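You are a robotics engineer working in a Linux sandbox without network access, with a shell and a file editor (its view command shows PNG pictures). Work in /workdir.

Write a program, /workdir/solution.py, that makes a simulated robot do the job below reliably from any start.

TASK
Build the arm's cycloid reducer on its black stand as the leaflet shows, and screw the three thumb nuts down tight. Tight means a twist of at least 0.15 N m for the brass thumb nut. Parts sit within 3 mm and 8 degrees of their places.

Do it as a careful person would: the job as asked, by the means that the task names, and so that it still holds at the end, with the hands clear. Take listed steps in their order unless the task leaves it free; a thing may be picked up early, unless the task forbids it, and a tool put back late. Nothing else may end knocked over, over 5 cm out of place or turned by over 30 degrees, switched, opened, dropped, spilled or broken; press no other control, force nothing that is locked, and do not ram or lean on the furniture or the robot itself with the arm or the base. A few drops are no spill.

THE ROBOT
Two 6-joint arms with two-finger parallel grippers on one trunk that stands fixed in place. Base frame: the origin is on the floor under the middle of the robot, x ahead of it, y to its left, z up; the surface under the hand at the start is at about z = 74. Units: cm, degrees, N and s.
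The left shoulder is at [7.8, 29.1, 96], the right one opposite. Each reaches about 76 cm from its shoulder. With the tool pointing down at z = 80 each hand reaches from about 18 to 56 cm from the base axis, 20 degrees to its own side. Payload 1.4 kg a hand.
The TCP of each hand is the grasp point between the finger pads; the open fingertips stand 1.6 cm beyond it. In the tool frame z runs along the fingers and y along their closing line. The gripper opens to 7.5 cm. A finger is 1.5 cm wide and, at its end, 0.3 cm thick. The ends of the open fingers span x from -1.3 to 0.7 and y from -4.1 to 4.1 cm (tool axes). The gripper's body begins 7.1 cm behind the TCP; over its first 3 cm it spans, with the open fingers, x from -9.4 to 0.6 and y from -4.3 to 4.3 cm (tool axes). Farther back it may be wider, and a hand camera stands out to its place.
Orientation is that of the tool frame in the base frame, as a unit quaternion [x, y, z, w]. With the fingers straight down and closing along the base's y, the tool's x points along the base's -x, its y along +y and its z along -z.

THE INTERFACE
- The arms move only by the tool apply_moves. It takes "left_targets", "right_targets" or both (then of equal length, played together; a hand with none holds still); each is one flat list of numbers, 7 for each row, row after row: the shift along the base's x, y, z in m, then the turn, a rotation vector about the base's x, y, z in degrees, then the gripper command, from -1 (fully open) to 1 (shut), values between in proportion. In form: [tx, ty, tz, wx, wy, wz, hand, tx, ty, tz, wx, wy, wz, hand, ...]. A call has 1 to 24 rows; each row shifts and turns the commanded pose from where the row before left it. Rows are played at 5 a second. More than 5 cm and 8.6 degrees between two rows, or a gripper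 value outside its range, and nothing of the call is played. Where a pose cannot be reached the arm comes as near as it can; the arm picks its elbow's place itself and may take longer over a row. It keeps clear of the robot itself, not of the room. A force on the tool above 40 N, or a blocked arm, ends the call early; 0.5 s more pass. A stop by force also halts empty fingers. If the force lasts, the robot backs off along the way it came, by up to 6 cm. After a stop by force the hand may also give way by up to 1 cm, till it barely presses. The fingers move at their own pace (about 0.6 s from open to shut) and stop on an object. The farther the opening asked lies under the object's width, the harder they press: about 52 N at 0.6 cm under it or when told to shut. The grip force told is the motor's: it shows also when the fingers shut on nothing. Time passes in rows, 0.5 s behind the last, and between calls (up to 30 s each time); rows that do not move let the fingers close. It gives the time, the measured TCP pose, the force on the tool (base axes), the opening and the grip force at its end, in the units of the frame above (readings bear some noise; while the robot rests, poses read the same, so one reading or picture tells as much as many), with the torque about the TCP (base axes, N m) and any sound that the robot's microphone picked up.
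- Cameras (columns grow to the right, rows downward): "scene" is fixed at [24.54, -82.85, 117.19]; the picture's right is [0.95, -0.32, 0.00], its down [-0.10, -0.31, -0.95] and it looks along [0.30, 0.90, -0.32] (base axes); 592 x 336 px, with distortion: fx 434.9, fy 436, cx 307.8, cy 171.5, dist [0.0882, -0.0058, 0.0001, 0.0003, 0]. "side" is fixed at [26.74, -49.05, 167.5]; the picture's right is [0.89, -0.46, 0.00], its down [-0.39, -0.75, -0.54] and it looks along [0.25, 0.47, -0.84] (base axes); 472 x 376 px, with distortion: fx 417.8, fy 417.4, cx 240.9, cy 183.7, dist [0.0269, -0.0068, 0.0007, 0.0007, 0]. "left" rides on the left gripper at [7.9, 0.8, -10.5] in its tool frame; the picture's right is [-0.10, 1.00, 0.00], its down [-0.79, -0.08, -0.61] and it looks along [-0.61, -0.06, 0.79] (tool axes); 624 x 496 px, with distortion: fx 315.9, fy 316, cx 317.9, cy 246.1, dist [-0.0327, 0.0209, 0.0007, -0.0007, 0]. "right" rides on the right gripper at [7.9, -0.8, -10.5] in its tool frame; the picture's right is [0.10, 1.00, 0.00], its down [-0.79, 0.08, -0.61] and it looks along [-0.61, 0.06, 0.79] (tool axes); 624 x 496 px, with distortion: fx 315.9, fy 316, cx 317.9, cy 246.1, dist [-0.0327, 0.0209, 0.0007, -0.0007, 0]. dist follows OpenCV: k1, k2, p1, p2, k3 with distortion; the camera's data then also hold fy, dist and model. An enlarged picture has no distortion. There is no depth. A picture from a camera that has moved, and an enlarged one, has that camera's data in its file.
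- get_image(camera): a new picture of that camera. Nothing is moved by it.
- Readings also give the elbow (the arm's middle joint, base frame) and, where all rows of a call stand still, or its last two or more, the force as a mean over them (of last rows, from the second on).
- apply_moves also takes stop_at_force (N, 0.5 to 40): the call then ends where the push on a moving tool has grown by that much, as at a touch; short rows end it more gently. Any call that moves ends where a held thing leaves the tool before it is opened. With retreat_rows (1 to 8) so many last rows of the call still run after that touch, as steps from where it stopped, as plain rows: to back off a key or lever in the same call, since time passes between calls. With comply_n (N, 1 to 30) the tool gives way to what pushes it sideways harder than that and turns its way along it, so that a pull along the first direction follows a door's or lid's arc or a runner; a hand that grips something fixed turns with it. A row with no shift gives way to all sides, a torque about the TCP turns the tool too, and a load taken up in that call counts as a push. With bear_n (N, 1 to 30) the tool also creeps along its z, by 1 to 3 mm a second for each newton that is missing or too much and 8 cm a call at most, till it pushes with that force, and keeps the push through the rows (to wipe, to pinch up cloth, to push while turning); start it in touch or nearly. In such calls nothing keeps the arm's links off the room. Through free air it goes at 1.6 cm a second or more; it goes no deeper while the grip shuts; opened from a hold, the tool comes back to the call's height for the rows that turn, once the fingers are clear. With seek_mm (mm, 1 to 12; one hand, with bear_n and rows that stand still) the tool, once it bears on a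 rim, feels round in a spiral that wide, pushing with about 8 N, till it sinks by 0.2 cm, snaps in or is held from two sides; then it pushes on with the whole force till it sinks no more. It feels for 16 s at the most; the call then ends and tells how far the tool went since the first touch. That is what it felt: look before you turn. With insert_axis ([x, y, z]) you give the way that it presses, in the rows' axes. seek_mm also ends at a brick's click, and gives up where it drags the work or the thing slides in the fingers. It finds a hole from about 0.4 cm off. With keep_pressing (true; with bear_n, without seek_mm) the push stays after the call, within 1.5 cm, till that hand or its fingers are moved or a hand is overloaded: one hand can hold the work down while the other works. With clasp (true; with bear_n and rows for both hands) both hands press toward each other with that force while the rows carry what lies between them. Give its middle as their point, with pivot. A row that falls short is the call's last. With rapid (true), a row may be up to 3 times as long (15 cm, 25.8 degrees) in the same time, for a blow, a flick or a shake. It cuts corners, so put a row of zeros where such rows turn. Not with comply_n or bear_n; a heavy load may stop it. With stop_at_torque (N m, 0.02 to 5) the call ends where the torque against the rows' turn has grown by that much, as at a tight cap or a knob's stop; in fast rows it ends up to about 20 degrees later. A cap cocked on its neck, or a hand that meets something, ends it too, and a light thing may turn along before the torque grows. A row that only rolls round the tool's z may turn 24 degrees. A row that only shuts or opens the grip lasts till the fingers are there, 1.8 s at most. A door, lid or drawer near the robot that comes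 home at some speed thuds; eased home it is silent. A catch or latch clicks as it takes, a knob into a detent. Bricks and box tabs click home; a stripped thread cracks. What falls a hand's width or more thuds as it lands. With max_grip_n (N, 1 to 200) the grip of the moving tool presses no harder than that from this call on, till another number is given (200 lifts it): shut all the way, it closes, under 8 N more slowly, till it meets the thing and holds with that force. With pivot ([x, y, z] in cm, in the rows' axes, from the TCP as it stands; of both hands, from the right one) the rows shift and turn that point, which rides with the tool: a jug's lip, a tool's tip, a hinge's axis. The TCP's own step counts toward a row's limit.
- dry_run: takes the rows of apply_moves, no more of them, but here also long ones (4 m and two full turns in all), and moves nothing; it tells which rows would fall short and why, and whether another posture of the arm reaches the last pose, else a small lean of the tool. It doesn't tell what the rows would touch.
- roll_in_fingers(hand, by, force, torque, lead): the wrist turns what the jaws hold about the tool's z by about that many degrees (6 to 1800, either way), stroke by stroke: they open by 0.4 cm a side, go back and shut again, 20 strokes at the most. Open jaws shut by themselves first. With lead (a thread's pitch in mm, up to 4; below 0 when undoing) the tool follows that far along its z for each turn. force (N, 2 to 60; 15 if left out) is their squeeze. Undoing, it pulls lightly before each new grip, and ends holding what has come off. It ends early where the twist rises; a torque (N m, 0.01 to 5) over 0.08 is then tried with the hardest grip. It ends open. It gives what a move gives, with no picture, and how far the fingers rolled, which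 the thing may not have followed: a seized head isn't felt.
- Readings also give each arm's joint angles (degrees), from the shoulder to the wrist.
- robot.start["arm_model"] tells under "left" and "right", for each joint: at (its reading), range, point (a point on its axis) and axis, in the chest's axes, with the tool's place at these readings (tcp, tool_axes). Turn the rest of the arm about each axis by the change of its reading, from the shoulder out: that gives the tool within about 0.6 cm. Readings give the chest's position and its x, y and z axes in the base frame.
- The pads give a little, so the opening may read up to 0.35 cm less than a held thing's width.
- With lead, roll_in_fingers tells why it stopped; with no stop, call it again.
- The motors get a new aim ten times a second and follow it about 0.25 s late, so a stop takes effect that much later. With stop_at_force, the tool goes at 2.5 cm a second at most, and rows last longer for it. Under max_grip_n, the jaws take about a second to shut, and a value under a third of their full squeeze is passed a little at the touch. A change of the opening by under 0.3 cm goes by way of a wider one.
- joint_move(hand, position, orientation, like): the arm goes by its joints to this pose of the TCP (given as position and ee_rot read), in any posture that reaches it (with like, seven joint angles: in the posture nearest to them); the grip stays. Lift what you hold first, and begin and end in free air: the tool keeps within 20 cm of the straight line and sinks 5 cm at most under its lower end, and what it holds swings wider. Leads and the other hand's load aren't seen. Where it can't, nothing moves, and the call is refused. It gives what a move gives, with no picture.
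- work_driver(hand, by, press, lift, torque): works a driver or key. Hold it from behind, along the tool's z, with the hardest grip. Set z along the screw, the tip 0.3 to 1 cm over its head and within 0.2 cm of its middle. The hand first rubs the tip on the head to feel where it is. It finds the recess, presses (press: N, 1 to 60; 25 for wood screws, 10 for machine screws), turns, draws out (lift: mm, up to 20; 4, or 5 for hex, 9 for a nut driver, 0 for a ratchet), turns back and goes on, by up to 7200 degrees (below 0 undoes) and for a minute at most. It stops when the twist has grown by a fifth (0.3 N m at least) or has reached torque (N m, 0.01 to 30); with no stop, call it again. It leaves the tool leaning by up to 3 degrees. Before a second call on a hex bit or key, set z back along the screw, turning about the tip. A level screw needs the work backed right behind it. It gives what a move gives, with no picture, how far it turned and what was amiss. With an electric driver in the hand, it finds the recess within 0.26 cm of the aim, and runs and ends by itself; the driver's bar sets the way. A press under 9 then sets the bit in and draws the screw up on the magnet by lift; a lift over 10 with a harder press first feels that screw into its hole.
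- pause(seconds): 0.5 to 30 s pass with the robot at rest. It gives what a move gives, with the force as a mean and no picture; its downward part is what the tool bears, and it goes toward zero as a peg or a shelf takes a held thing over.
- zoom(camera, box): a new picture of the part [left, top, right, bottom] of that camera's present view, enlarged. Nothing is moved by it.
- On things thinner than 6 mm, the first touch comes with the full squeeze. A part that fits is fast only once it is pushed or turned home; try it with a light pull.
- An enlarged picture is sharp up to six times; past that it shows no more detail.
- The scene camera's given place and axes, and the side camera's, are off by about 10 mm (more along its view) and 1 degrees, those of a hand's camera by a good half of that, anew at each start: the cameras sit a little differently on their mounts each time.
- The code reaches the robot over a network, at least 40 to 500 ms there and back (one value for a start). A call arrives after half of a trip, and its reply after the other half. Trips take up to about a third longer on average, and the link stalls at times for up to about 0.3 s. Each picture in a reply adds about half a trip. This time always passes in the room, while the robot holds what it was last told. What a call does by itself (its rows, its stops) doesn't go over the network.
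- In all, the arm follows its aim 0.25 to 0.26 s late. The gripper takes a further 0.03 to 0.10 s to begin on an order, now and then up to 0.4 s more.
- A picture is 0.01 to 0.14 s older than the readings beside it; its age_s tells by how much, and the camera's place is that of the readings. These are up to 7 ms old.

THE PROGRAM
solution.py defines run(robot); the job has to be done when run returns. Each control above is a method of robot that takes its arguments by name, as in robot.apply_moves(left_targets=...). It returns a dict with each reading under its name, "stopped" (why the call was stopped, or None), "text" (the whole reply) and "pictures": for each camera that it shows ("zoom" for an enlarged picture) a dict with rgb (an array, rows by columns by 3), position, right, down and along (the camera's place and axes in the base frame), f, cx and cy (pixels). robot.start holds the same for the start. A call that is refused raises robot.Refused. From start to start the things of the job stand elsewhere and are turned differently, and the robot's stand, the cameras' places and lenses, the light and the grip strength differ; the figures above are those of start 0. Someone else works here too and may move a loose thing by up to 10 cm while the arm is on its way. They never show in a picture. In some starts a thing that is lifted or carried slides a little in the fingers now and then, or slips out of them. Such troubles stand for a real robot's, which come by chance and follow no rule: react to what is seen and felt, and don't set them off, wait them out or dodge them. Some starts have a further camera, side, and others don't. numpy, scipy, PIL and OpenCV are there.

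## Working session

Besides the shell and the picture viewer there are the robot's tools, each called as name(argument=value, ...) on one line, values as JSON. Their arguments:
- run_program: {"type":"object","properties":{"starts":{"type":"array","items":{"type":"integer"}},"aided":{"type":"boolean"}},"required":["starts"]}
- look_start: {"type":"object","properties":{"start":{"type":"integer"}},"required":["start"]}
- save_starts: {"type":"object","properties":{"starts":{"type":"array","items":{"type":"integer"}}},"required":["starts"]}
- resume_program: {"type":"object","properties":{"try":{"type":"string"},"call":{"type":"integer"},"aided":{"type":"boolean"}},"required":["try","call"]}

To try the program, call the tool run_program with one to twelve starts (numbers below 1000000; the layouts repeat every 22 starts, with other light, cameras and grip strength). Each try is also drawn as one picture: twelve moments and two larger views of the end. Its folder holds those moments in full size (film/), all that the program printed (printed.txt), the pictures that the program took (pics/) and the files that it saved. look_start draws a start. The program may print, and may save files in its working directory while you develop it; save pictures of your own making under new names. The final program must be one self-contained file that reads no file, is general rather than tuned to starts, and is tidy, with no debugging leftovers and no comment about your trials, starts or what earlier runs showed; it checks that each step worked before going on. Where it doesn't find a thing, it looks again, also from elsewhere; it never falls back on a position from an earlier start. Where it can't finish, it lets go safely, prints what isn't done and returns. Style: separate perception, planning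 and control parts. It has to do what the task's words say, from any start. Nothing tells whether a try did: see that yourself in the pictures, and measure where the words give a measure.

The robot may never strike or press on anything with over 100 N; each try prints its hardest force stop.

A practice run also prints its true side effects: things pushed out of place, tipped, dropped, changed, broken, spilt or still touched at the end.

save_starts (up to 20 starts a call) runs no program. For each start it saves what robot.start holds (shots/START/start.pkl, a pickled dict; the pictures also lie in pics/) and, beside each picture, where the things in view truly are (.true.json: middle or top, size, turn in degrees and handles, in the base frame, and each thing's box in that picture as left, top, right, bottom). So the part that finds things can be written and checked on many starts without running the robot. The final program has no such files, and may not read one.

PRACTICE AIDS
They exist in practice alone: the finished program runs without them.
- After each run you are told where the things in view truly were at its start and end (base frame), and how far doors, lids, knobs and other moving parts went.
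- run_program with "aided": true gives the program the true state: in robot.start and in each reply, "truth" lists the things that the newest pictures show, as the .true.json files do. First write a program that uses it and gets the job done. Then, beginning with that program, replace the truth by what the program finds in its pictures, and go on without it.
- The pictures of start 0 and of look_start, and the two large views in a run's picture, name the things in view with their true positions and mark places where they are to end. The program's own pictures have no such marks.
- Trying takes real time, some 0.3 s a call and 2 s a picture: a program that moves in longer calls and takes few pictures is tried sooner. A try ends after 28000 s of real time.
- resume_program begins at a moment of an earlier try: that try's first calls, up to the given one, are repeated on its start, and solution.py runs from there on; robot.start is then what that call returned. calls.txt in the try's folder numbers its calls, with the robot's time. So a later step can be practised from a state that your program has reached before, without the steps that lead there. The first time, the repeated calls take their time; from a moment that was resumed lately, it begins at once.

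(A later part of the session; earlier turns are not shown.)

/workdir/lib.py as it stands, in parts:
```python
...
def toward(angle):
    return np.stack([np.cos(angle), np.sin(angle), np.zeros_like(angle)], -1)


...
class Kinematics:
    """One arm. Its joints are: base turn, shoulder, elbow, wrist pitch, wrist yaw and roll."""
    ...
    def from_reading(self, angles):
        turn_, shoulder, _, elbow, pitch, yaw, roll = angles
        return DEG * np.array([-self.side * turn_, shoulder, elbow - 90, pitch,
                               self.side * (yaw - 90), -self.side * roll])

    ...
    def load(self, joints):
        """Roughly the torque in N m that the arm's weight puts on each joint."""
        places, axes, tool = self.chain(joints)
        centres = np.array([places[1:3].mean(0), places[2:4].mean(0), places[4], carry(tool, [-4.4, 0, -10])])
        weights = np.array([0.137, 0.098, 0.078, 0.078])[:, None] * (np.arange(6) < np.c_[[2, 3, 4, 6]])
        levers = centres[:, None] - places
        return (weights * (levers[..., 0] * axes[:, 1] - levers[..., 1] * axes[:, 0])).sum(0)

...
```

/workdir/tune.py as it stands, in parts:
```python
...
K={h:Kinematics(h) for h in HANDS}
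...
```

```bash
cd /workdir && cat src/50_arm.py src/55_scout.py
```

```text
# ======================================================================================
# Control
# ======================================================================================

class Arm:
    """Moves one arm. Its joints are soft and stick, so each command leads the joint by its friction."""

    FRICTION = DEG * np.array([0.28, 0.85, 0.6, 0.53, 0.44, 0.38])
    STIFFNESS = 100 * np.array([80, 80, 80, 20, 10, 10])
    WRIST = np.array([0, 0, 0, 1, 1, 1])

    def __init__(self, robot, hand):
        self.robot, self.hand = robot, hand
        self.model = ArmModel(hand)
        self.kinematics = self.model.kinematics
        self._read(robot.start)
        self.steady()
        self.opening = WIDEST
        self.drift = DEG * np.array([0, 0, 0, 0.15, 0, 0])
        self.load = None
        self.told_mounts = []

    @property
    def tool(self):
        return self.model.tool(self.joints)

    @property
    def held(self):
        """The pose of the part in the fingers."""
        return self.tool @ self.load.frame

    @property
    def holding(self):
        return self.gap > self.opening + 0.25

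    @property
    def fingers(self):
        return finger_shape(max(self.gap, self.load.kind.width) if self.load else self.gap), self.tool

    def _read(self, reply):
        self.told = pose(Rotation.from_quat(reply[self.hand + "_ee_rot"]).as_matrix(), reply[self.hand + "_position"])
        self._match(self.kinematics.from_reading(reply[self.hand + "_joint angles"]), self.told, 0.0005)
        self.gap = reply[self.hand + "_finger_gap"]
        self.force = np.array(reply.get(self.hand + "_mean force", reply[self.hand + "_force"]))  #dev
        self.torque = np.array(reply[self.hand + "_ft_torque"])

    def _match(self, joints, told, doubt):
        """Sharpens coarse joint angles by the tool's pose as the robot tells it."""
        tool = self.kinematics.forward(joints)
        weights = np.repeat([200, 1000], 3)
        miss = weights * np.r_[told[:3, 3] - tool[:3, 3], turn_vector(told @ inverse(tool))]
        jacobian = weights[:, None] * self.kinematics.jacobian(joints, tool[:3, 3])
        self.joints = joints + np.linalg.solve(jacobian.T @ jacobian + np.eye(6) / doubt ** 2, jacobian.T @ miss)

    def _rows(self, commands, openings):
        """The robot's rows for a list of joint commands, rounded as it rounds them."""
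        rows = []
        for joints, opening in zip(commands, openings):
            goal = self.kinematics.forward(np.clip(joints, *self.kinematics.limits.T))
            shift, spin = goal[:3, 3] - self.aim[:3, 3], turn_vector(goal @ inverse(self.aim)) / DEG
            count = int(max(length(shift) / 4.95, length(spin) / 8.5)) + 1
            shift, spin = (shift / count).round(2), (spin / count).round(2)
            self.aim = pose(turn(spin * count * DEG) @ self.aim[:3, :3], self.aim[:3, 3] + shift * count)
            rows += [[*shift / 100, *spin, np.clip(1 - 2 * opening / WIDEST, -1, 1)]] * count
        return np.array(rows)

    def play(self, commands, openings=None):
        openings = np.broadcast_to(self.opening if openings is None else openings, len(commands))
        if not np.isfinite(commands).all():
            raise Setback("a pose is out of reach")
        rows = self._rows(commands, openings)
        for chunk in np.array_split(rows, -(-len(rows) // 24)):
            reply = self.robot.apply_moves(**{self.hand + "_targets": chunk.ravel().tolist()})
            self.opening = (1 - chunk[-1, 6]) * WIDEST / 2
            self._read(reply)
            trouble = reply["stopped"] or next((key for key in reply if "out of reach" in key), None)
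            if trouble:
                note("STOPPED", reply["text"])  #dev
                raise Setback(trouble)

    def steady(self):
        """Commands the present pose outright: rows are relative, and a stop leaves it unknown how far they got."""
        self.aim, self.aim_known = self.told, True
        try:
            self._read(self.robot.joint_move(hand=self.hand, position=self.aim[:3, 3].tolist(),
                                             orientation=Rotation.from_matrix(self.aim[:3, :3]).as_quat().tolist()))
        except self.robot.Refused:
            self.aim_known = False

    def led(self, path):
        """The commands under which the joints follow a path in spite of their friction."""
        lead, commands = np.zeros(6), []
        for before, after in zip([self.joints, *path], path):
            lead = np.clip(lead + (after - before) / (0.06 * DEG), -1, 1)
            commands.append(after + lead * self.FRICTION)
        return np.array(commands)

    def glide(self, legs, opening=None, pace=1.0):
        """Follows legs of joint angles; the fingers take the new opening once they are on their way."""
        if not all(np.isfinite(leg).all() for leg in legs):
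            raise Setback("a pose is out of reach")
        path, ends = [self.joints], []
        for leg in legs:
            path += list(paced(self.kinematics, np.vstack([path[-1], leg]), pace))
            ends.append(len(path) - 1)
        openings = np.full(len(path), self.opening if opening is None else opening)
        openings[:ends[0] + 1 if len(legs) > 1 else 0] = self.opening
        self.play(self.led(path[1:] + path[-1:]), openings)
        miss = path[-1] - self.joints  #dev
        note("  glide", self.hand, len(path), "miss", miss / DEG, self.tool[:3, 3] - self.model.tool(path[-1])[:3, 3], "F", self.force)  #dev
        if self.aim_known and np.abs(self.joints - path[-1]).max() > 7 * DEG:
            raise Setback("the arm did not follow")

    def move(self, tool, pace=0.5):
        """Goes straight to a pose nearby."""
        start = self.tool
        self.glide([np.array([self.model.joints(between(start, tool, share)) for share in (0.25, 0.5, 0.75, 1)])],
                   pace=pace)

    def reach(self, tool):
        """Goes straight to a pose nearby, and again while it is off; tells whether it got there."""
        for _ in range(3):
            miss = tool[:3, 3] - self.tool[:3, 3]
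            if abs(miss[2] + 0.05) > 0.12 or length(miss) > 0.25:
                self.move(shifted(tool, 0.1 * EZ * (miss[2] < -1)))
        return length(tool[:3, 3] - self.tool[:3, 3]) < 0.5

    def sweep(self, tools):
        self.glide([np.array([self.model.joints(tool) for tool in tools])], pace=1.25)

    def travel(self, obstacles, tool, opening=None):
        """Goes over the obstacles to a pose in free air."""
        goal = self.model.joints(tool)
        if self.kinematics.room(goal) < 0:
            raise Setback("a pose is out of reach")
        points = np.vstack([hand_points(gap, self.model.mount)[0] for gap in (self.gap, opening or self.gap)])
        if self.load:
            points = np.vstack([points, carry(self.load.frame, self.load.kind.shape.points[::3])])
        self.glide(route(self.model, obstacles, self.joints, goal, points), opening)
        if not self.aim_known:
            self.steady()

    def wiggle(self, point, shift, yaw):
        """Shifts and turns a point of the hand by a little with the wrist, which a fading shake frees of friction."""
        jacobian = self.model.jacobian(self.joints, point)[:, 3:]
        effect = np.vstack([self.landing(point) @ jacobian[:3], jacobian[5]])
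        goal = self.joints + np.r_[0, 0, 0, np.linalg.solve(effect, [*shift, yaw])]
        shakes = np.r_[np.linspace(2, 0.8, 5) * (-1) ** np.arange(5), 0]
        change = goal - self.joints  #dev
        self.play(goal - self.drift + np.outer(shakes, self.WRIST * self.FRICTION))
        self.drift += 0.35 * self.WRIST * (self.joints - goal).clip(-0.3 * DEG, 0.3 * DEG)
        note("  wiggle", change[3:] / DEG, "miss", (goal - self.joints) / DEG, "drift", self.drift / DEG)  #dev

    def landing(self, point):
        """The matrix that takes a point's offset from a target to where it lands when the shoulder sinks."""
        way = self.model.jacobian(self.joints, point)[:3, 1]
        return np.c_[np.eye(2), -way[:2] / way[2]]

    def sink(self, point, depth):
        """Lowers a point of the hand with the shoulder alone, so that the other joints stay put."""
        angle = -depth / self.model.jacobian(self.joints, point)[2, 1]
        angles = np.linspace(0.7 * self.FRICTION[1], 1.05 * self.FRICTION[1] + angle, 4)
        self.play(self.joints + np.outer(angles, np.eye(6)[1]))

    def strain(self, joints, point, force):
        """How far the commands must lie beyond the joints for a point of the hand to press down."""
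        return -force * self.model.jacobian(joints, point)[2] / self.STIFFNESS

    def press(self, point, tool, force, throughout=False):
        """Goes straight to a pose and presses down with that force on what the hand meets there, or on the way."""
        start = self.tool
        shares = np.r_[np.linspace(0, 1, int(length((tool - start)[:3, 3]) / 0.6) + 3)[1:], 1]
        path = np.array([self.model.joints(between(start, tool, share)) for share in shares])
        commands = self.led(path) + np.outer(shares ** (0 if throughout else 4), self.strain(self.joints, point, force))
        self.play(commands)
        note("  press", force, "miss", self.tool[:3, 3] - tool[:3, 3], "F", self.force, "lag", (commands[-1] - self.joints) / DEG)  #dev

    def jiggle(self, point, force, radius, twist=0.0):
        """Eases off, then presses down while the wrist circles and twists, so that a caught part works itself in."""
        phases = np.arange(15) * 2 * np.pi / 4.6
        swell = np.sin(np.linspace(0.2, np.pi, len(phases))) ** 0.7
        jacobian = self.model.jacobian(self.joints, point)
        effect = np.vstack([jacobian[:2, 3:], jacobian[5, 3:]])
        wishes = np.c_[radius * np.cos(phases), radius * np.sin(phases), twist * np.sin(phases / 2)]
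        changes = np.c_[np.zeros((len(phases), 3)), np.linalg.solve(effect, wishes.T * swell).T]
        lead = np.clip(changes / (0.05 * DEG), -1, 1) * self.FRICTION
        push = np.eye(6)[1] * self.FRICTION + self.strain(self.joints, point, force)
        start = self.tool  #dev
        self.play(self.joints + changes + lead + np.outer(np.minimum(np.arange(len(phases)) / 3, 1), push))
        note("  jiggle", force, radius, "went", self.tool[:3, 3] - start[:3, 3], "F", self.force)  #dev

    def grip(self, opening):
        self.play([self.joints] * 3, opening)

    def picture(self, centre, zoom):
        """An enlarged part of the hand camera's view."""
        half = LENS[2] / (2 * np.clip(zoom, 1, 6))
        centre = np.clip(centre, half, LENS[2] - half)
        picture = self.robot.zoom(camera=self.hand, box=np.r_[centre - half, centre + half].tolist())["pictures"]["zoom"]
        axes = Rotation.from_matrix(np.c_[picture["right"], picture["down"], picture["along"]]).as_matrix()
        told, nominal = pose(axes, picture["position"]), self.kinematics.mount
        self.told_mounts.append(difference(self.kinematics.forward(self.joints) @ nominal, told))
        self._match(self.joints, told @ inverse(nudged(nominal, np.median(self.told_mounts, 0))), 0.003)
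        return picture

    def look(self, points, margin=0.0):
        """A view that holds the points and a margin round them."""
        local = carry(inverse(self.model.camera(self.joints)), np.atleast_2d(points))
        pixels = np.vstack([(local[:, :2] + side * margin) / local[:, 2:] for side in (-1, 1)]) * LENS[0] + LENS[1]
        low, high = pixels.min(0).clip(0, LENS[2]), pixels.max(0).clip(0, LENS[2])
        picture = self.picture((low + high) / 2, (LENS[2] / np.maximum(high - low, 1)).min())
        return View(picture, self.model.camera(self.joints))


class Scout:
    """Takes the hand cameras to where they see the stand and the parts, and keeps the scene up to date."""

    CALIBRATION_VIEWS = ((24, 10, 0, 0), (20, 25, 45, 0), (34, 0, 45, 20), (22, 5, 15, -35), (36, 15, -15, 0),
                         (17, 30, 0, 0), (22, 5, -15, 35), (20, 25, -45, 0))  # distance, tilt, swing, roll

    def __init__(self, arms, scene):
        self.arms, self.scene = arms, scene
        self.working, self.calibrated, self.greys = set(HANDS), [], {}

    def park(self, hand):
        arm = self.arms[hand]
        bearing = arm.kinematics.side * 55 * DEG
        place = arm.kinematics.base + 32 * toward(bearing) + 3 * EZ
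        arm.travel(Obstacles(self.scene), pose(hand_axes(bearing, 12 * DEG), place), WIDEST)
        self.working.discard(hand)

    def call(self, hand):
        """The arm of that side, once the other is out of its way."""
        for other in self.working - {hand}:
            self.park(other)
        self.working.add(hand)
        return self.arms[hand]

    def face(self, target, distance, hands=None, **wishes):
        """Turns the camera of the handiest arm on a target."""
        obstacles = Obstacles(self.scene)
        options = [(cost + 3 * (hand not in self.working) + 8 * (farther - 1), hand, tool)
                   for hand in hands or self.calibrated for farther in (1, 1.25, 1.6, 2.2, 3)
                   for cost, tool in [viewpoint(self.arms[hand].model, obstacles, target, farther * distance, **wishes)]]
        _, hand, tool = min(options, key=lambda option: option[0])
        arm = self.call(hand)
        arm.travel(obstacles, tool)
        return arm

    def stand_places(self, hand):
        """Places where the stand may be, the likeliest first."""
        if self.scene.stand is not None:
            yield self.scene.stand[:3, 3]
        arm, doubtful = self.arms[hand], []
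        for x, y in ((45, 8), (36, 34), (38, -14)):
            target = np.array([x, y * arm.kinematics.side, TABLE + PLATE_HEIGHT])
            view = self.face(target, 38, [hand]).look(target, 100)
            for score, place in dark_squares(view, [arm.fingers]):
                note("dark", score, place)  #dev
                if score > 0.45:
                    yield place
                else:
                    doubtful.append((score, place))
        yield from (place for _, place in sorted(doubtful, key=lambda pair: -pair[0]))

    def spot_stand(self, hand):
        """The stand's pose as this arm's camera sees it, if it finds it; notes the tone that steel has to it."""
        for place in self.stand_places(hand):
            arm = self.face(place, 32, [hand], tilt=10 * DEG)
            view = arm.look(place, 13)
            fit = recognise_stand(view, stand_shape(), place, [arm.fingers])
            keep(view, "spot", ("stand", fit.frame))  #dev
            if fit.support > 0.42:
                self.greys[hand] = grey_by_pins(view, fit.frame)
                return fit.frame
        return None

    def calibrate(self):
        """Finds the stand, and learns from views of it how far the arms are from their readings."""
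        sightings = []
        for hand in HANDS + HANDS:
            arm = self.arms[hand]
            frame, mounted = None if hand in self.calibrated else self.spot_stand(hand), False
            if frame is None:
                continue
            self.calibrated.append(hand)
            seen = inverse(arm.model.camera(arm.joints)) @ frame
            sightings.append((arm.model, arm.joints, seen))
            greys = [self.greys[hand]]
            for index, (distance, *angles) in enumerate(self.CALIBRATION_VIEWS):
                mounted = mounted or arm.model.fit_mount(arm.picture(np.array([312, 270]), 1.6), arm.gap)
                if index in (0, 2):
                    frame = self.scene.stand = calibrate(sightings, frame)
                self.face(frame[:3, 3], distance, [hand], **dict(zip(("tilt", "swing", "roll"), DEG * np.array(angles))))
                view = arm.look(carry(frame, box_corners((-7, -7, 0), (7, 7, 1))))
                fit = locate(view, stand_shape(), at_depths(view, frame, np.arange(-2, 2.1, 0.5)),
                             3 * view.focus / distance, leeway(1, 0.05, 0.05), [arm.fingers], shrink=3, keep=3)
                note("sighting", hand, fit.support, fit.count, difference(frame, fit.frame))  #dev
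                keep(view, "sighting", ("stand", fit.frame))  #dev
                if fit.support > 0.42:
                    sightings.append((arm.model, arm.joints, inverse(view.camera) @ fit.frame))
                    greys.append(grey_by_pins(view, fit.frame))
            self.greys[hand] = np.median(greys, 0)
            self.scene.stand = calibrate(sightings, frame)

    def scan(self, centre, distance=34, **wishes):
        """Notes the parts around a point of the table."""
        arm, scene = self.face(centre, distance, **wishes), self.scene
        patch = Patch(arm.look(centre, 0.37 * distance), centre, [arm.fingers] + scene.fixtures(), self.greys[arm.hand])
        parts = [part for part in patch.parts() if not scene.over_stand(part)]
        note("scan", centre, [(p.kind.name, p.foot, p.support, p.lying) for p in parts])  #dev
        keep(patch.view, "scan", ("centre", upright(centre)), *[(p.kind.name, p.frame) for p in parts])  #dev
        scene.take_in(patch, parts)

    def survey(self, kinds, **wishes):
        """Scans the table outward from the stand until all parts of these kinds are found."""
        scene, places = self.scene, self.scene.chart.points(TABLE)
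        reach = np.min([length((places - arm.kinematics.base)[..., :2]) for arm in self.arms.values()], 0)
        field = (reach < 76) & (length(places - scene.stand[:3, 3]) < 52) & (Obstacles(scene).clearance(places, False) > 2)
        self.scan_behind_stand(kinds)
        for _ in range(30):
            wanted = field & ~scene.searched & ~(scene.beyond & scene.seen)
            share = scene.chart.share(wanted, 0, 11) * wanted
            if not any(scene.missing(kind) > 0 for kind in kinds) or share.max() < 0.015:
                break
            score = share * np.exp(-(length(places - scene.stand[:3, 3]) / 26) ** 2 - (reach / 75) ** 6)
            for hand in self.working:
                score *= np.where(places[..., 1] * self.arms[hand].kinematics.side > -10, 1, 0.3)
            centre = places[np.unravel_index(score.argmax(), score.shape)]
            self.scan(centre, **wishes)
            field &= length(places - centre) > 9

    def scan_behind_stand(self, kinds):
        """Looks down behind the stand, with the wrist rolled so that the camera stands far out."""
        scene, middle = self.scene, np.r_[self.scene.stand[:2, 3], TABLE]
        for hand in sorted(self.calibrated, key=lambda hand: length(middle - self.arms[hand].kinematics.base)):
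            kinematics = self.arms[hand].kinematics
            places = middle + 13 * toward(heading(middle - kinematics.base) + np.array([0, -0.4, 0.4]))
            if any(scene.missing(kind) > 0 for kind in kinds) and not scene.searched[scene.chart.cells(places)].all():
                self.scan(places[0], 30, hands=[hand], tilt=20 * DEG, roll=90 * DEG * kinematics.side)

    def scan_stand(self, kind):
        """Looks for a part that has fallen on the stand."""
        scene = self.scene
        for swing in np.array([-45, 45]) * DEG:
            arm = self.face(scene.stand[:3, 3], 27, swing=swing)
            view = arm.look(scene.stand[:3, 3], 10)
            stand = sight_stand(view, scene.assembly(), scene.stand, [arm.fingers]).frame
            for level in (0, DISC.height, THREAD_END):
                patch = Patch(view, carry(stand, level * EZ), [arm.fingers], self.greys[arm.hand], reach=12)
                strays = [part for part in patch.parts() if part.kind is kind and scene.over_stand(part) and all(
                    length(view.project(part.centre) - view.project(carry(stand, other.centre))) > view.focus / 27
                    for other in scene.fitted if other.kind.colour == kind.colour)]
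                note("strays", level, [(p.foot, p.support, p.lying) for p in strays])  #dev
                keep(view, "strays", *[(p.kind.name, p.frame) for p in strays])  #dev
                scene.loose = distinct(scene.loose + strays)

    def find(self, kind):
        """The loose parts of a kind; where it knows of none, it looks for them again, also from elsewhere."""
        scene = self.scene
        for wishes in ({}, {"tilt": 20 * DEG, "swing": 45 * DEG}, {"tilt": 20 * DEG, "swing": -45 * DEG}):
            self.survey([kind], **wishes)
            if scene.missing(kind) > 0:
                self.scan_stand(kind)
            if scene.spare(kind):
                return scene.spare(kind)
            scene.forget(scene.stand[:3, 3], np.inf)
        raise Setback("the " + kind.name + " was not found")

    def shaft_yaw(self):
        """How the flat of the motor's shaft is turned on the stand."""
        shaft, stand, views = shaft_shape(), self.scene.stand, []
        for swing in np.array([-55, 55]) * DEG:
            arm = self.face(stand[:3, 3], 19, tilt=15 * DEG, swing=swing)
            view = arm.look(stand[:3, 3], 5)
            seen = sight_stand(view, stand_shape(), stand, [arm.fingers]).frame
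            views.append((arm.look(carry(seen, EZ), 1), seen))
        options = [inverse(seen) @ refine(view, shaft, guess, leeway(0.01, 0, 10 * DEG)).frame
                   for view, seen in views for guess in best_turns(view, shaft, seen, 2 * np.pi, keep=3)]
        fits = [[refine(view, shaft, seen @ turned, leeway(0.01, 0, DEG), reaches=(3,)) for view, seen in views]
                for turned in options]
        best = max(fits, key=lambda pair: sum(fit.support for fit in pair))
        note("shaft", [(heading(o[:, 0]) / DEG, [f.support for f in p]) for o, p in zip(options, fits)])  #dev
        for (view, _), fit in zip(views, best): keep(view, "shaft", ("shaft", fit.frame))  #dev
        return heading(sum((inverse(seen) @ fit.frame)[:, 0] for (_, seen), fit in zip(views, best)))

    def inspect(self, arm, part):
        """Measures a loose part from close by; forgets it if it is not there."""
        kind, others = part.kind, [arm.fingers] + self.scene.around(part)
        view = arm.look(part.centre, min(kind.size / 2 + 1.3, 6.5))
        if part.lying:
            fit = fit_lying(view, kind, part.centre, 1.2, others)
        else:
            fit = fit_part(view, kind, part.frame, 1.3, others, depth=1.5)
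        note("inspect", kind.name, fit.support, fit.count, Part(kind, fit.frame).foot, fit.frame[:2, 2] / DEG)  #dev
        keep(view, "inspect", (kind.name, fit.frame))  #dev
        if fit.support < 0.42:
            self.scene.loose.remove(part)
            self.scene.forget(part.foot, 14)
            raise Setback("the " + kind.name + " is not where it was")
        part.frame, part.support = fit.frame, 1.0
        if not self.scene.over_stand(part):
            level = TABLE + TRAY_HEIGHT * (part.foot[2] > TABLE + TRAY_HEIGHT / 2)
            part.frame = shifted(part.frame, EZ * (level - part.foot[2]))
        return Part(kind, fit.frame)

    def inspect_load(self, arm):
        """Measures how the held part sits in the fingers."""
        kind = arm.load.kind
        view = arm.look(carry(arm.tool, arm.load.centre), min(kind.size / 2 + 0.5, 7))
        fit = fit_held(view, Part(kind, arm.held), arm.fingers)
        note("load", kind.name, fit.support, fit.count, (inverse(arm.tool) @ fit.frame)[:3, 3] - arm.load.frame[:3, 3], turn_vector(inverse(arm.tool) @ fit.frame @ inverse(arm.load.frame)) / DEG)  #dev
        keep(view, "load", (kind.name, fit.frame), ("fingers%f" % max(arm.gap, kind.width), arm.tool))  #dev
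        if fit.support < 0.35:
            raise Setback("the " + kind.name + " does not sit well in the fingers")
        arm.load.frame = inverse(arm.tool) @ shifted(fit.frame, BLOOM * (fit.frame[:3, 3] - view.eye))

    def sight_seat(self, arm, seat):
        """Measures the held part and the stand in one picture; gives the stand's pose."""
        kind, assembly, stand = seat.kind, self.scene.assembly(), self.scene.stand
        points = [carry(arm.tool, arm.load.centre), *carry(stand, [seat.frame[:3, 3], EZ])]
        view = arm.look(points, np.clip(kind.radius + 1, 3, 6))
        stand = sight_stand(view, assembly, stand, [arm.fingers, (kind.shape, arm.held)])
        fit = locate(view, kind.shape, [arm.held], 12, leeway(0.2, DEG, DEG * bool(kind.fold)),
                     [arm.fingers, (assembly, stand.frame)], keep=1)
        note("  sight", stand.support, stand.count, difference(self.scene.stand, stand.frame), "held", fit.support, view.camera[:3, :3].T @ (fit.frame - arm.held)[:3, 3], view.camera[:3, :3].T @ turn_vector(fit.frame @ inverse(arm.held)) / DEG)  #dev
        keep(view, "seat", ("stand", stand.frame), (kind.name, fit.frame), *[(p.kind.name, stand.frame @ p.frame) for p in self.scene.fitted[-1:]])  #dev
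        if length(np.cross(fit.frame[:3, 3] - arm.held[:3, 3], unit(arm.held[:3, 3] - view.eye))) > 0.04 or fit.support < 0.3:
            self.inspect_load(arm)
        if stand.support < 0.3:
            raise Setback("the stand is not seen well")
        if not kind.fold:
            arm.load.frame = arm.load.frame @ upright((0, 0, 0), -heading((inverse(stand.frame) @ arm.held)[:, 0]))
        return stand.frame

    def sight_fitted(self, arm, part, low, high):
        """Finds a part that was let go at its place, between two heights; gives its height and the stand's pose."""
        scene, kind, assembly = self.scene, part.kind, self.scene.assembly(part)
        view = arm.look(carry(scene.stand, [part.foot + EZ * kind.height, part.foot, EZ]), np.clip(kind.radius + 1, 3, 6))
        stand = sight_stand(view, assembly, scene.stand, [arm.fingers, (kind.shape, scene.stand @ part.frame)]).frame
        others = [arm.fingers, (assembly, stand)]
        guesses = [stand @ shifted(part.frame, EZ * (height - part.foot[2])) for height in np.arange(low, high, 0.15)]
        fit = locate(view, kind.core, guesses, 10, leeway(0.15, DEG, 5 * DEG * (kind is DISC)), others, keep=3)
        eye, foot = carry(inverse(stand), [view.eye, fit.frame[:3, 3]])
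        sight = foot - eye
        foot += sight * (BLOOM if kind in GEAR else (part.foot - foot)[:2] @ sight[:2] / (sight[:2] @ sight[:2]))
        note("fitted", kind.name, fit.support, fit.count, foot - part.foot, foot - eye - sight, (inverse(stand) @ fit.frame)[:2, 2] / DEG)  #dev
        keep(view, "fitted", ("stand", stand), (kind.name, fit.frame))  #dev
        if fit.support < 0.35 or length((foot - part.foot)[:2]) > 0.4:
            raise Setback("the " + kind.name + " is not seen at its place")
        if kind in (CAM, DISC, ROLLER):
            self.measure_gear(view, CAM if kind is CAM else DISC, stand, others)
        return foot[2], stand

    def measure_gear(self, view, kind, stand, others):
        """Notes how the cam or the disc is turned."""
        scene = self.scene
        fit = fit_part(view, kind, stand @ upright(scene.eccentric, scene.disc_yaw), 0.3, others, 0, 0)
        yaw = heading((inverse(stand) @ fit.frame)[:, 0])
        note("gear", kind.name, fit.support, (inverse(stand) @ fit.frame)[:3, 3], "cam", heading(scene.eccentric) / DEG, "yaw", yaw / DEG, "mesh", wrap(yaw - np.pi + heading(scene.eccentric) / 7, 2 * np.pi / 7) / DEG)  #dev
        if fit.support > 0.4 and kind is DISC:
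            scene.set_gear(heading(scene.eccentric), yaw)
        elif fit.support > 0.4 and abs(wrap(yaw - heading(scene.eccentric))) < 25 * DEG:
            scene.set_gear(yaw)
```

```bash
cd /workdir && cat src/60_job.py
```

```text
# ======================================================================================
# The job
# ======================================================================================

SQUEEZE = 0.8  # how far under a part's width the fingers are told to close
TIGHT = 0.3  # N m as read; twice what is asked, since the joints' friction is in the reading


class Job:
    """Brings the parts to their seats one by one, and tightens the nuts."""

    def __init__(self, robot):
        self.robot = robot
        self.arms = {hand: Arm(robot, hand) for hand in HANDS}
        self.scene = Scene()
        self.scout = Scout(self.arms, self.scene)
        self.tight = []

    @property
    def models(self):
        return {hand: self.arms[hand].model for hand in self.scout.calibrated}

    def work(self):
        if self.scene.eccentric is not None: self.prepare = int  #dev
        self.persist(self.prepare)
        checkpoint(self)  #dev
        if self.scene.fitted and self.scene.fitted[-1].kind is NUT and self.scene.fitted[-1] not in self.tight: self.persist(self.tighten, self.scene.fitted[-1])  #dev
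        while open_seats(self.scene):
            self.persist(self.fit_next)
            checkpoint(self)  #dev
            if self.scene.fitted[-1].kind is NUT:
                self.persist(self.tighten, self.scene.fitted[-1])
                checkpoint(self)  #dev

    def undone(self):
        counts = [(kind, kind.count - sum(part.kind is kind for part in self.scene.fitted)) for kind in KINDS]
        return ([f"{count} x {kind.name} not fitted" for kind, count in counts if count]
                + [f"{NUT.count - len(self.tight)} x {NUT.name} not tightened"])

    def persist(self, step, *arguments, attempts=8):
        """Tries a step till it works, each time with empty hands and in another way."""
        self.scene.shunned.clear()
        for attempt in range(attempts):
            try:
                if attempt:
                    self.free_hands()
                return step(*arguments)
            except (Setback, self.robot.Refused) as setback:
                print("Setback:", setback)
                note("SETBACK", setback)  #dev
                checkpoint(self)  #dev
                self.scene.shunned += [self.arms[hand].tool[:3, :3] for hand in self.scout.working]
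        raise Setback("it does not work after several attempts")

    def free_hands(self):
        """Sets down what a hand still holds, and notes where it lost what it held."""
        for arm in [self.arms[hand] for hand in self.scout.working]:
            arm.steady()
            arm.grip(arm.opening)
            if arm.load and arm.holding:
                self.set_down(arm, resting_spot(arm.model, self.scene, arm.tool, arm.load))
            elif arm.load:
                self.scene.forget(arm.tool[:3, 3], 25)
                arm.load = None
            elif arm.holding:
                arm.grip(arm.gap + 1)

    def prepare(self):
        self.scout.calibrate()
        if self.scene.stand is None:
            raise Setback("the stand was not found")
        self.scout.survey(KINDS)
        self.scene.set_gear(self.scout.shaft_yaw())

    def withdraw(self):
        self.free_hands()
        for hand in list(self.scout.working):
            self.scout.park(hand)

    def fit_next(self):
        """Brings a part to the next seat, by way of the table where one grasp cannot do it."""
        seat = open_seats(self.scene)[0]
        for _ in range(6):
            plan = plan_carry(self.models, self.scene, self.scout.find(seat.kind), seat)
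            if plan.hand is None:
                break
            arm = self.scout.call(plan.hand)
            seen, grasp = self.approach(arm, plan)
            if grasp is None:
                continue
            if plan.push is not None:
                self.sweep(arm, plan.part, grasp, plan.push)
                continue
            self.pick(arm, plan.part, seen, grasp)
            if plan.spot is None:
                self.insert(arm, seat)
                return self.let_go(arm, seat)
            self.set_down(arm, plan.spot)
        raise Setback("the " + seat.kind.name + " cannot be brought to its place")

    def approach(self, arm, plan):
        """Looks at a part from just above. Gives it as seen, and the grasp for it unless the plan no longer suits."""
        part, kind = plan.part, plan.part.kind
        before, above = Part(kind, part.frame), hover(arm.model, Obstacles(self.scene, part), part, plan.grasp)
        arm.travel(Obstacles(self.scene), above, opening_for(kind, part.hemmed_in) if plan.push is None else WIDEST)
        seen = self.scout.inspect(arm, part)
        turned = wrap(part.yaw - before.yaw, 2 * np.pi / (2 if part.lying else kind.fold or 1))
        turned *= kind is not FLANGE and plan.push is None
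        note("pick", kind.name, arm.hand, "moved", part.foot - before.foot, turned / DEG, "joints", arm.model.joints(plan.grasp) / DEG)  #dev
        suits = length(part.foot - before.foot) < 1.5 and abs(turned) < 12 * DEG
        return seen, upright(seen.foot, turned) @ shifted(plan.grasp, -before.foot) if suits else None

    def sweep(self, arm, part, touch, push):
        """Pushes a part aside with a fingertip, and has it looked for anew."""
        start = shifted(touch, -0.5 * unit(push))
        arm.move(shifted(start, 1.2 * EZ))
        arm.reach(start)
        self.scene.loose.remove(part)
        self.scene.forget(part.foot + push / 2, 9)
        note("sweep from", (arm.tool - start)[:3, 3], arm.force)  #dev
        keep(arm.look(part.centre, 4), "dragged", ("fingers7.5", arm.tool))  #dev
        for share in (0.3, 1):
            arm.move(shifted(touch, share * push - 0.15 * EZ), pace=0.15)
        keep(arm.look(part.centre + push, 4), "dragged", ("fingers7.5", arm.tool))  #dev
        arm.move(shifted(arm.tool, 3.5 * EZ - 0.5 * unit(push)))

    def pick(self, arm, part, seen, grasp):
        if part.hemmed_in:
            arm.reach(shifted(grasp, 0.9 * EZ))
        self.take(arm, seen, grasp)
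        self.scene.loose.remove(part)
        arm.move(shifted(arm.tool, 2.5 * EZ))
        self.scout.inspect_load(arm)

    def take(self, arm, part, grasp):
        kind = part.kind
        if not arm.reach(grasp):
            raise Setback("the fingers do not get down to the " + kind.name)
        held = inverse(arm.tool) @ part.frame
        arm.grip(kind.width - SQUEEZE)
        note("gripped", arm.gap, held[:3, 3])  #dev
        if abs(arm.gap - kind.width) > 0.5:
            raise Setback("the fingers missed the " + kind.name)
        arm.load = Part(kind, shifted(held, -EY * Part(kind, held).centre[1]))

    def set_down(self, arm, spot):
        """Leaves the held part on the table; spot holds the place and the tool's axes."""
        kind = arm.load.kind
        tool = shifted(spot, spot[:3, 3] - Part(kind, spot @ arm.load.frame).foot)
        arm.travel(Obstacles(self.scene), shifted(tool, 2.2 * EZ))
        arm.move(shifted(tool, 0.5 * EZ))
        arm.press(spot[:3, 3], shifted(tool, -0.2 * EZ), 0.5)
        part = Part(kind, arm.held)
        note("set down", part.foot, lean(part.frame) / DEG)  #dev
        if not part.lying:
            part.frame = upright(np.r_[part.foot[:2], TABLE], part.yaw)
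        arm.load = None
        self.scene.loose.append(part)
        arm.grip(opening_for(kind))
        arm.move(shifted(arm.tool, 3.5 * EZ))

    def insert(self, arm, seat):
        """Slips the held part over what it has to go on, and lowers it till the fingers can let go."""
        def holding_at(height):
            return self.scene.stand @ seat.at(height) @ inverse(arm.load.frame)

        turned = best_turn(arm.model, self.scene, seat, arm.load.frame)
        if turned is None:
            raise Setback("the seat is out of reach with this grasp")
        arm.load.frame = arm.load.frame @ inverse(turned)
        arm.travel(Obstacles(self.scene), holding_at(seat.entry + 1.6))
        for _ in range(4):
            stand = self.enter(arm, seat)
            if stand is not None and self.lower(arm, seat, stand):
                return
            arm.move(holding_at(seat.entry + 0.7))
        raise Setback("the " + seat.kind.name + " does not go on")

    def enter(self, arm, seat):
        """Gets the held part's underside past the entry; gives the stand's pose as last seen, or None."""
        def offset():
            return (inverse(stand) @ arm.held - seat.at(seat.entry))[:3, 3]

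        stand = self.line_up(arm, seat)
        arm.sink(arm.held[:3, 3], offset()[2] + 0.55)
        for radius in (0.13, 0.28, 0.4):
            if offset()[2] > -0.33:
                note("sank", offset())  #dev
                arm.jiggle(arm.held[:3, 3], 1.5, radius, 0.1 / seat.kind.radius * bool(seat.kind.fold))
        stand = self.scout.sight_seat(arm, seat)
        note("sunk", -offset()[2], offset()[:2], "F", arm.force)  #dev
        return stand if offset()[2] < -0.25 and length(offset()[:2]) < 0.4 else None

    def line_up(self, arm, seat):
        """Brings the held part just above where it enters; gives the stand's pose as last seen."""
        for attempt in range(10):
            stand = self.scout.sight_seat(arm, seat)
            target, held = stand @ seat.at(seat.entry), arm.held
            point, twist = held[:3, 3], turn_vector(target @ inverse(held))
            gap, landing = point[2] - target[2, 3], arm.landing(point)
            miss, ease = landing @ (target[:3, 3] - 0.08 * EZ - point), 1 + max(attempt - 2, 0) / 6
            note("line", seat.kind.name, "gap", gap, "miss", miss, "twist", twist / DEG)  #dev
            if gap < 0.05 and length(miss) > seat.slack:
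                arm.move(shifted(arm.tool, (0.6 - gap) * EZ))
            elif gap > 0.85 or length(miss) > 0.4 or length(twist[:2]) > 1.8 * DEG * ease:
                arm.move(shifted(target, 0.45 * np.r_[-landing[:, 2], 1]) @ inverse(arm.load.frame))
            elif max(length(miss), abs(twist[2]) * max(seat.kind.radius, 3)) > seat.slack * ease:
                arm.wiggle(point, miss, twist[2])
            else:
                return stand
        raise Setback("the " + seat.kind.name + " cannot be lined up")

    def lower(self, arm, seat, stand):
        """Takes a part that has entered the rest of the way down; tells whether it got there.

        A part that has to mesh is tried at a few turns to either side.
        """
        def above():
            return (inverse(stand) @ arm.held)[2, 3] - seat.release

        def holding_at(height):
            return stand @ seat.at(seat.release + height) @ upright((0, 0, 0), yaw) @ inverse(arm.load.frame)

        for yaw in np.array([0, 8, -8, 16, -16, 24, -24] if seat.kind in (CAM, FLANGE) else [0]) * DEG:
            if yaw:
                arm.move(shifted(arm.tool, 0.3 * EZ))
                arm.move(holding_at(above()))
            if above() > 0.1:
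                arm.press(arm.held[:3, 3], holding_at(0), 3 * (seat.release == seat.height))
            for force, radius, twist in ((2, 0.15, 0.1), (3, 0.28, 0.15), (6, 0.2, 0.18))[:1 if yaw else 3]:
                if above() > 0.18:
                    arm.jiggle(arm.held[:3, 3], force, radius, twist / seat.kind.radius)
            note("lowered", above(), yaw / DEG)  #dev
            if above() < -0.2 and seat.release > seat.height:
                arm.move(shifted(arm.tool, -above() * EZ))
            if above() <= 0.18:
                return True
        return False

    def let_go(self, arm, seat):
        """Opens the fingers and checks the part. One that stands proud is pressed home, or else taken out again."""
        kind, part, held = seat.kind, Part(seat.kind, seat.frame), arm.load.frame
        top = kind.height - kind.grip_height
        arm.load = None
        self.scene.forget(arm.tool[:3, 3], 20)
        arm.grip(kind.width + 0.7)
        for force in (4, 10, None):
            arm.move(self.scene.stand @ seat.at(seat.release + top + 1.2) @ inverse(held))
            height, stand = self.scout.sight_fitted(arm, part, seat.height, seat.entry + 0.2)
            if height < seat.height + 0.17:
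                return self.scene.seat(part)
            if force:
                arm.grip(sum(kind.face) - 0.3)
                arm.press(arm.tool[:3, 3], stand @ seat.at(seat.height + top) @ inverse(held), force)
                arm.jiggle(arm.tool[:3, 3], force, 0.08, 0.1 / kind.radius)
        arm.grip(kind.width + 0.7)
        self.take(arm, Part(kind, stand @ seat.at(height)), stand @ seat.at(max(height, seat.release)) @ inverse(held))
        raise Setback("the " + kind.name + " does not go home")

    def tighten(self, nut):
        """Turns a nut down its stud, stroke by stroke, till it is tight."""
        scene, twists = self.scene, [0]
        hand, grips = plan_stroke(self.models, scene, nut)
        if len(grips) < 4:
            raise Setback("there is no room to turn the nut")
        arm = self.scout.call(hand)
        arm.travel(Obstacles(scene), shifted(grips[0], carry(scene.stand, nut.foot + 3 * EZ)), opening_for(NUT))
        for _ in range(10 * len(YAWS) // len(grips)):
            nut.frame[2, 3], stand = self.scout.sight_fitted(arm, nut, THREAD_END, THREAD_START + 0.2)
            turns = (nut.foot[2] - THREAD_END) / PITCH
            drops = np.linspace(0, 0.25 if nut.foot[2] > THREAD_START - 0.05 else 0.08, len(grips))
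            tools = [shifted(grip, carry(stand, nut.foot - drop * EZ)) for grip, drop in zip(grips, drops)]
            if not arm.reach(tools[0]):
                raise Setback("the fingers do not get down to the nut")
            arm.grip(NUT.width - SQUEEZE)
            free = 0 if twists[-1] > TIGHT else int((turns - 0.4) * len(YAWS))
            done = 1
            while done < len(tools) and min(twists[-2:]) < TIGHT:
                arm.sweep(tools[done:max(free, done + 2)])
                done = min(max(free, done + 2), len(tools))
                twists.append(arm.torque[2])
                note("twist", turns, done, arm.torque, arm.force, arm.gap)  #dev
                if not arm.holding:
                    raise Setback("the fingers slid off the nut")
            arm.grip(opening_for(NUT))
            if min(twists[-2:]) >= TIGHT:
                if turns > 2.5:
                    raise Setback("the nut binds before it is down")
                return self.tight.append(nut)
            arm.sweep(tools[done - 2::-1])
        raise Setback("the nut does not get tight")


def run(robot):
    job = Job(robot)
    try:
        job.work()
        print("The reducer is built and its nuts are tight.")
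    except Setback:
        print("Not done:", "; ".join(job.undone()))
    try:
        job.persist(job.withdraw)
    except Setback:
        print("Not done: the hands are not clear of the work.")
```

```bash
cd /workdir && cat devrun.py hooks.py build.sh sol_whole.py ed.py t53.py && cat rv.py | head -60
```

```text
"""development driver: logging robot, checkpoints"""
import os; os.environ['OPENBLAS_NUM_THREADS']='1'
import sys, time, pickle, io, traceback, shutil, glob
import lib, numpy as np
class Rec:
    def __init__(s,robot,n=0):
        s._r=robot; s.start=robot.start; s.Refused=robot.Refused; s._f=open('log.pkl','wb'); s.n=n; s.pics=0; s.time=robot.start.get('time',0)
        s._log('start',{},robot.start,0)
    def _log(s,name,kw,r,dt):
        r=dict(r); r['pictures']={c:{k:v for k,v in p.items() if k!='rgb'} for c,p in r.get('pictures',{}).items()}
        pickle.dump((name,kw,r,dt),s._f); s._f.flush()
    def __getattr__(s,name):
        f=getattr(s._r,name)
        def g(**kw):
            if s.__dict__.get('limit') and time.time()>s.limit: raise SystemExit('time limit')
            t=time.time()
            try: r=f(**kw)
            except s.Refused as e: lib.note('REFUSED',name,e); raise
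            s.n+=1; s.time=r.get('time',s.time); s._log(name,kw,r,time.time()-t)
            if r.get('pictures'): s.pics+=1
            for l in r.get('text','').split('\n'):
                if any(w in l for w in ('sound','heard','thud','crack','click')): lib.note('SOUND',l)
            return r
        return g
class P(pickle.Pickler):
    def persistent_id(s,o):
        if isinstance(o,Rec): return 'robot'
        if isinstance(o,lib.Kind): return o.name
def freeze(job):
    b=io.BytesIO(); P(b).dump(job); return b.getvalue()
def thaw(path,robot=None):
    class U(pickle.Unpickler):
        def persistent_load(s,p): return robot if p=='robot' else {k.name:k for k in lib.KINDS}[p]
    return U(io.BytesIO(pickle.load(open(path,'rb')))).load()
def start_number(): return int(os.getcwd().split('start')[-1].split('_')[0])
def begin(robot,resume=None,limit=None):
    """resume: (run folder prefix, call)"""
    robot=Rec(robot,resume[1] if resume else 0); robot.limit=limit and time.time()+limit
    lib.DEV.update(log=open('notes.txt','w'),robot=robot,freeze=freeze); shutil.copy('/workdir/lib.py','lib_used.txt')
    if resume: return thaw(glob.glob('/workdir/runs/%s*/state_%d.pkl'%resume)[0],robot)
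    return lib.Job(robot)
def guarded(f):
    t=time.time()
    try: f()
    except BaseException as e:
        lib.note('EXC',traceback.format_exc()); print('EXC',repr(e)[:200])
    lib.note('real',time.time()-t,'cpu',time.process_time(),'MB',__import__('resource').getrusage(0).ru_maxrss//1024)
def whole(robot,resume=None,limit=5000,before=None,until=None):
    job=begin(robot,resume,limit)
    def f():
        if before: before(job)
        if until:
            while not until(job): job.persist(job.fit_next); lib.checkpoint(job)
            return
        try: job.work(); print('DONE')
        except lib.Setback: print('NOT DONE',job.undone())
        job.persist(job.withdraw)
    guarded(f)


# ---- development hooks
import os as _os, time as _time, pickle as _pickle
np.set_printoptions(precision=3, suppress=True, linewidth=200)
DEV = {"log": None, "robot": None, "views": 0, "t0": _time.time()}
def _fmt(v):
    if isinstance(v, (float, np.floating)): return "%.3f" % v
    if isinstance(v, (list, tuple)): return "[" + " ".join(map(_fmt, v)) + "]"
    if isinstance(v, np.ndarray): return "(" + " ".join(("%.3f" % x).rstrip("0").rstrip(".") for x in v.ravel()) + ")"
    return str(v)
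def note(*values):
    r = DEV["robot"]
    line = ("c%d p%d t%d " % (r.n, r.pics, r.time) if r else "") + " ".join(map(_fmt, values))
    print(line, file=DEV["log"], flush=True)
def keep(view, label, *items):
    """items: (name, frame)"""
    if DEV["log"]:
        with open("fits.pkl", "ab") as f:
            _pickle.dump((DEV["robot"].pics, label, view.focus, view.centre, view.camera, items), f)
def checkpoint(job):
    if DEV["log"]:
        with open("state_%d.pkl" % DEV["robot"].n, "wb") as f:
            _pickle.dump(DEV["freeze"](job), f)
        note("checkpoint")
#!/bin/bash
# lib.py = all sources with development hooks; "final" writes solution.py without them
cd /workdir; cat src/*.py hooks.py > lib.py
if [ "$1" = final ]; then cat src/*.py | grep -v '#dev$' > solution.py; fi
import sys; sys.path.insert(0,'/workdir')
from devrun import *
def run(robot): whole(robot,limit=4600)
def sub(path,*pairs):
    import glob
    path=glob.glob('/workdir/src/'+path+'*')[0]; s=open(path).read()
    for a,b in zip(pairs[::2],pairs[1::2]):
        assert s.count(a)==1,(path,a,s.count(a)); s=s.replace(a,b)
    open(path,'w').write(s)
def block(path,start,new):
    """replaces the def/class that begins with start"""
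    import glob,re
    path=glob.glob('/workdir/src/'+path+'*')[0]; L=open(path).read().split('\n')
    ix=[i for i,l in enumerate(L) if l.lstrip().startswith(start)]; assert len(ix)==1,(start,ix)
    i=ix[0]; ind=len(L[i])-len(L[i].lstrip()); j=i+1
    while j<len(L) and (not L[j].strip() or len(L[j])-len(L[j].lstrip())>ind): j+=1
    if new.strip():
        while not L[j-1].strip(): j-=1
        L[i:j]=new.strip('\n').split('\n')
    else: del L[i:j]
    open(path,'w').write('\n'.join(L))
from rv import *
import time,copy
def full(sc):
    f=copy.deepcopy(sc,{id(k):k for k in KINDS}); f.loose=[]
    for s in open_seats(f): f.seat(Part(s.kind,s.frame if s.kind is not NUT else s.at(THREAD_END)))
    return f
if __name__=='__main__':
  for run in sys.argv[1:]:
    job=state(run,0); sc=job.scene; M={h:a.model for h,a in job.arms.items()}; F=Obstacles(full(sc)); print('==',run,sc.stand[:2,3].round(1),round(heading(sc.stand[:,0])/DEG))
    bare=copy.copy(sc); bare.loose=[]; B=Obstacles(bare)
    for p in sc.loose:
        if p.foot[0]<55: continue
        cf=np.min(list(pick_costs(M,p,F).values()))
        if cf<5: continue
        cb=np.min(list(pick_costs(M,p,B).values())); s='%s %s full %.1f bare %.1f%s'%(p.kind.name,p.foot[:2].round(1),cf,cb,'h'*int(p.hemmed_in))
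        if cb>9 and p.kind is not COVER:
            bare.loose=[p]; q=plan_push(M,bare,p); bare.loose=[]
            if q.hand:
                m=M[q.hand]; P,b=hand_points(7.5,m.mount); end=min(grasp_costs(m,Part(p.kind,shifted(p.frame,q.push)),B,opening_for(p.kind)).min() for m in M.values())
                cl=[(B.clearance(swept(upright(t*q.push)@q.grasp,P))-b+(P[:,2]>0)) for t in(0,.5,1)]
                s+=' | push %.1f end %.1f %s %s %s spare %s %s'%(q.cost,end,q.hand,q.push[:2].round(1),(m.rough_joints(q.grasp)/DEG).round(),np.min(cl,1).round(1),P[cl[0].argmin()].round(0))
        print('  ',s,flush=True)
"""review of a run's kept views"""
from tune import *
from devrun import thaw
import sys
KN={k.name:k for k in KINDS}
def folder(run): return sorted(glob.glob(f'/workdir/runs/{run}') or glob.glob(f'/workdir/runs/{run}_*') or glob.glob(f'/workdir/runs/{run}*'))[0]
def kept(run,label=None):
    d=folder(run); fs=sorted(glob.glob(d+'/pics/*zoom.png'),key=lambda f:int(os.path.basename(f).split('_')[0])); fs=[f for f in fs if not os.path.basename(f).startswith('000')]; out=[]
    with open(d+'/fits.pkl','rb') as f:
        while True:
            try: n,l,foc,c,cam,items=pickle.load(f)
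            except EOFError: break
            if label is None or l.startswith(label): out.append(dict(n=n,label=l,f=foc,cx=c[0],cy=c[1],cam=cam,items=items,file=fs[n-1] if n<=len(fs) else None))
    return out
def vw(k): return View(dict(k,rgb=cv2.imread(k['file'])[...,::-1]),k['cam'])
def shape_of(n):
    if n in KN: return KN[n].shape
    if n.startswith('fingers'): return finger_shape(float(n[7:]))
    return {'stand':stand_shape(),'shaft':shaft_shape()}.get(n)
def show(k,size=1.0,marks=True):
    v=vw(k); im=draw(v,[(shape_of(n),f) for n,f in k['items'] if shape_of(n) and marks])[::-1,::-1]
    im=cv2.resize(im,None,fx=size,fy=size,interpolation=cv2.INTER_AREA); cv2.putText(im,'p%d %s'%(k['n'],k['label']),(3,12),0,.4,(255,0,255),1); return im
def state(run,n=-1):
    fs=sorted(glob.glob(folder(run)+'/state_*.pkl'),key=lambda f:int(f.split('_')[-1][:-4])); return thaw(fs[n] if n<1 else folder(run)+'/state_%d.pkl'%n)
if __name__=='__main__':
    run,what=sys.argv[1:3]; size=float(sys.argv[3]) if len(sys.argv)>3 else .5
    ks=list({k['n']:k for k in kept(run) if str(k['n']) in what.split(',')}.values()) if what[0].isdigit() else kept(run,what)
    save('a',grid([show(k,size,len(sys.argv)<5) for k in ks],min(len(ks),int(2.6/size))))
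```

View /workdir/start0/pics/000_side.png

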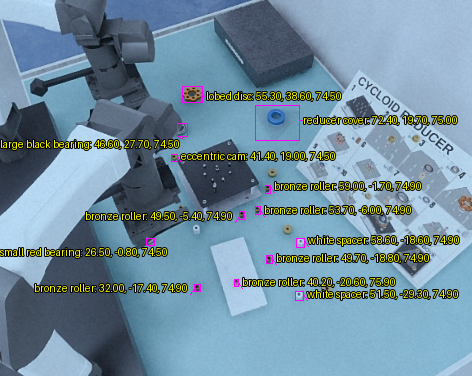

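```bash
cd /workdir && cat t44.py | head -20; cat > t56.py <<'E'
from rv import *
import re,pickle
def log(d):
    out=[]
    with open(d+'/log.pkl','rb') as f:
        while True:
            try: out.append(pickle.load(f))
            except Exception: break
    return out
for d in sorted(glob.glob('runs/020_*')+glob.glob('runs/019_*')+glob.glob('runs/017_*')):
    if not os.path.exists(d+'/notes.txt'): continue
    L=log(d); rows=[]
    for l in open(d+'/notes.txt'):
        m=re.match(r'c(\d+) p\d+ t\d+ pick (.*) (left|right) moved \((.*?)\) .* joints \((.*?)\)',l)
        if not m: continue
        c=int(m[1]); h=m[3]; K=Kinematics(h); q=K.from_reading(L[c][2][h+'_joint angles']); mv=np.array(m[4].split(),float)
        if q[2]<-36*DEG: rows.append('%s%.0f/%.0f:%.2f'%(h[0],q[2]/DEG,float(m[5].split()[2]),mv@toward(q[0])))
    print(d[5:],' '.join(rows))
E
python t56.py
```

```text
from rv import *
def log(run):
    L=[]
    with open(folder(run)+'/log.pkl','rb') as f:
        while True:
            try: L.append(pickle.load(f))
            except EOFError: return L
if __name__=='__main__':
    run='020_start28'; job=state(run,348); sc=job.scene; arm=job.arms['right']; L=log(run)
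    print(sc.stand[:3,3],heading(sc.stand[:,0])/DEG)
    for c in (344,346):
        arm._read(L[c][2]); print(c,arm.joints/DEG,(inverse(sc.stand)@arm.tool)[:3,3],(inverse(sc.stand)@arm.held)[:3,3],carry(inverse(sc.stand),arm.model.camera(arm.joints)[:3,3]),arm.gap)
    print(np.array(L[346][1]['right_targets']).reshape(-1,7)*[100,100,100,1,1,1,1]); print(L[346][2]['text'][-600:]); print(arm.model.errors[:6]/DEG)Traceback (most recent call last):
  File "/workdir/t56.py", line 16, in <module>
    c=int(m[1]); h=m[3]; K=Kinematics(h); q=K.from_reading(L[c][2][h+'_joint angles']); mv=np.array(m[4].split(),float)
                                                           ~~~~~~~^^^^^^^^^^^^^^^^^^^
KeyError: 'left_joint angles'
```

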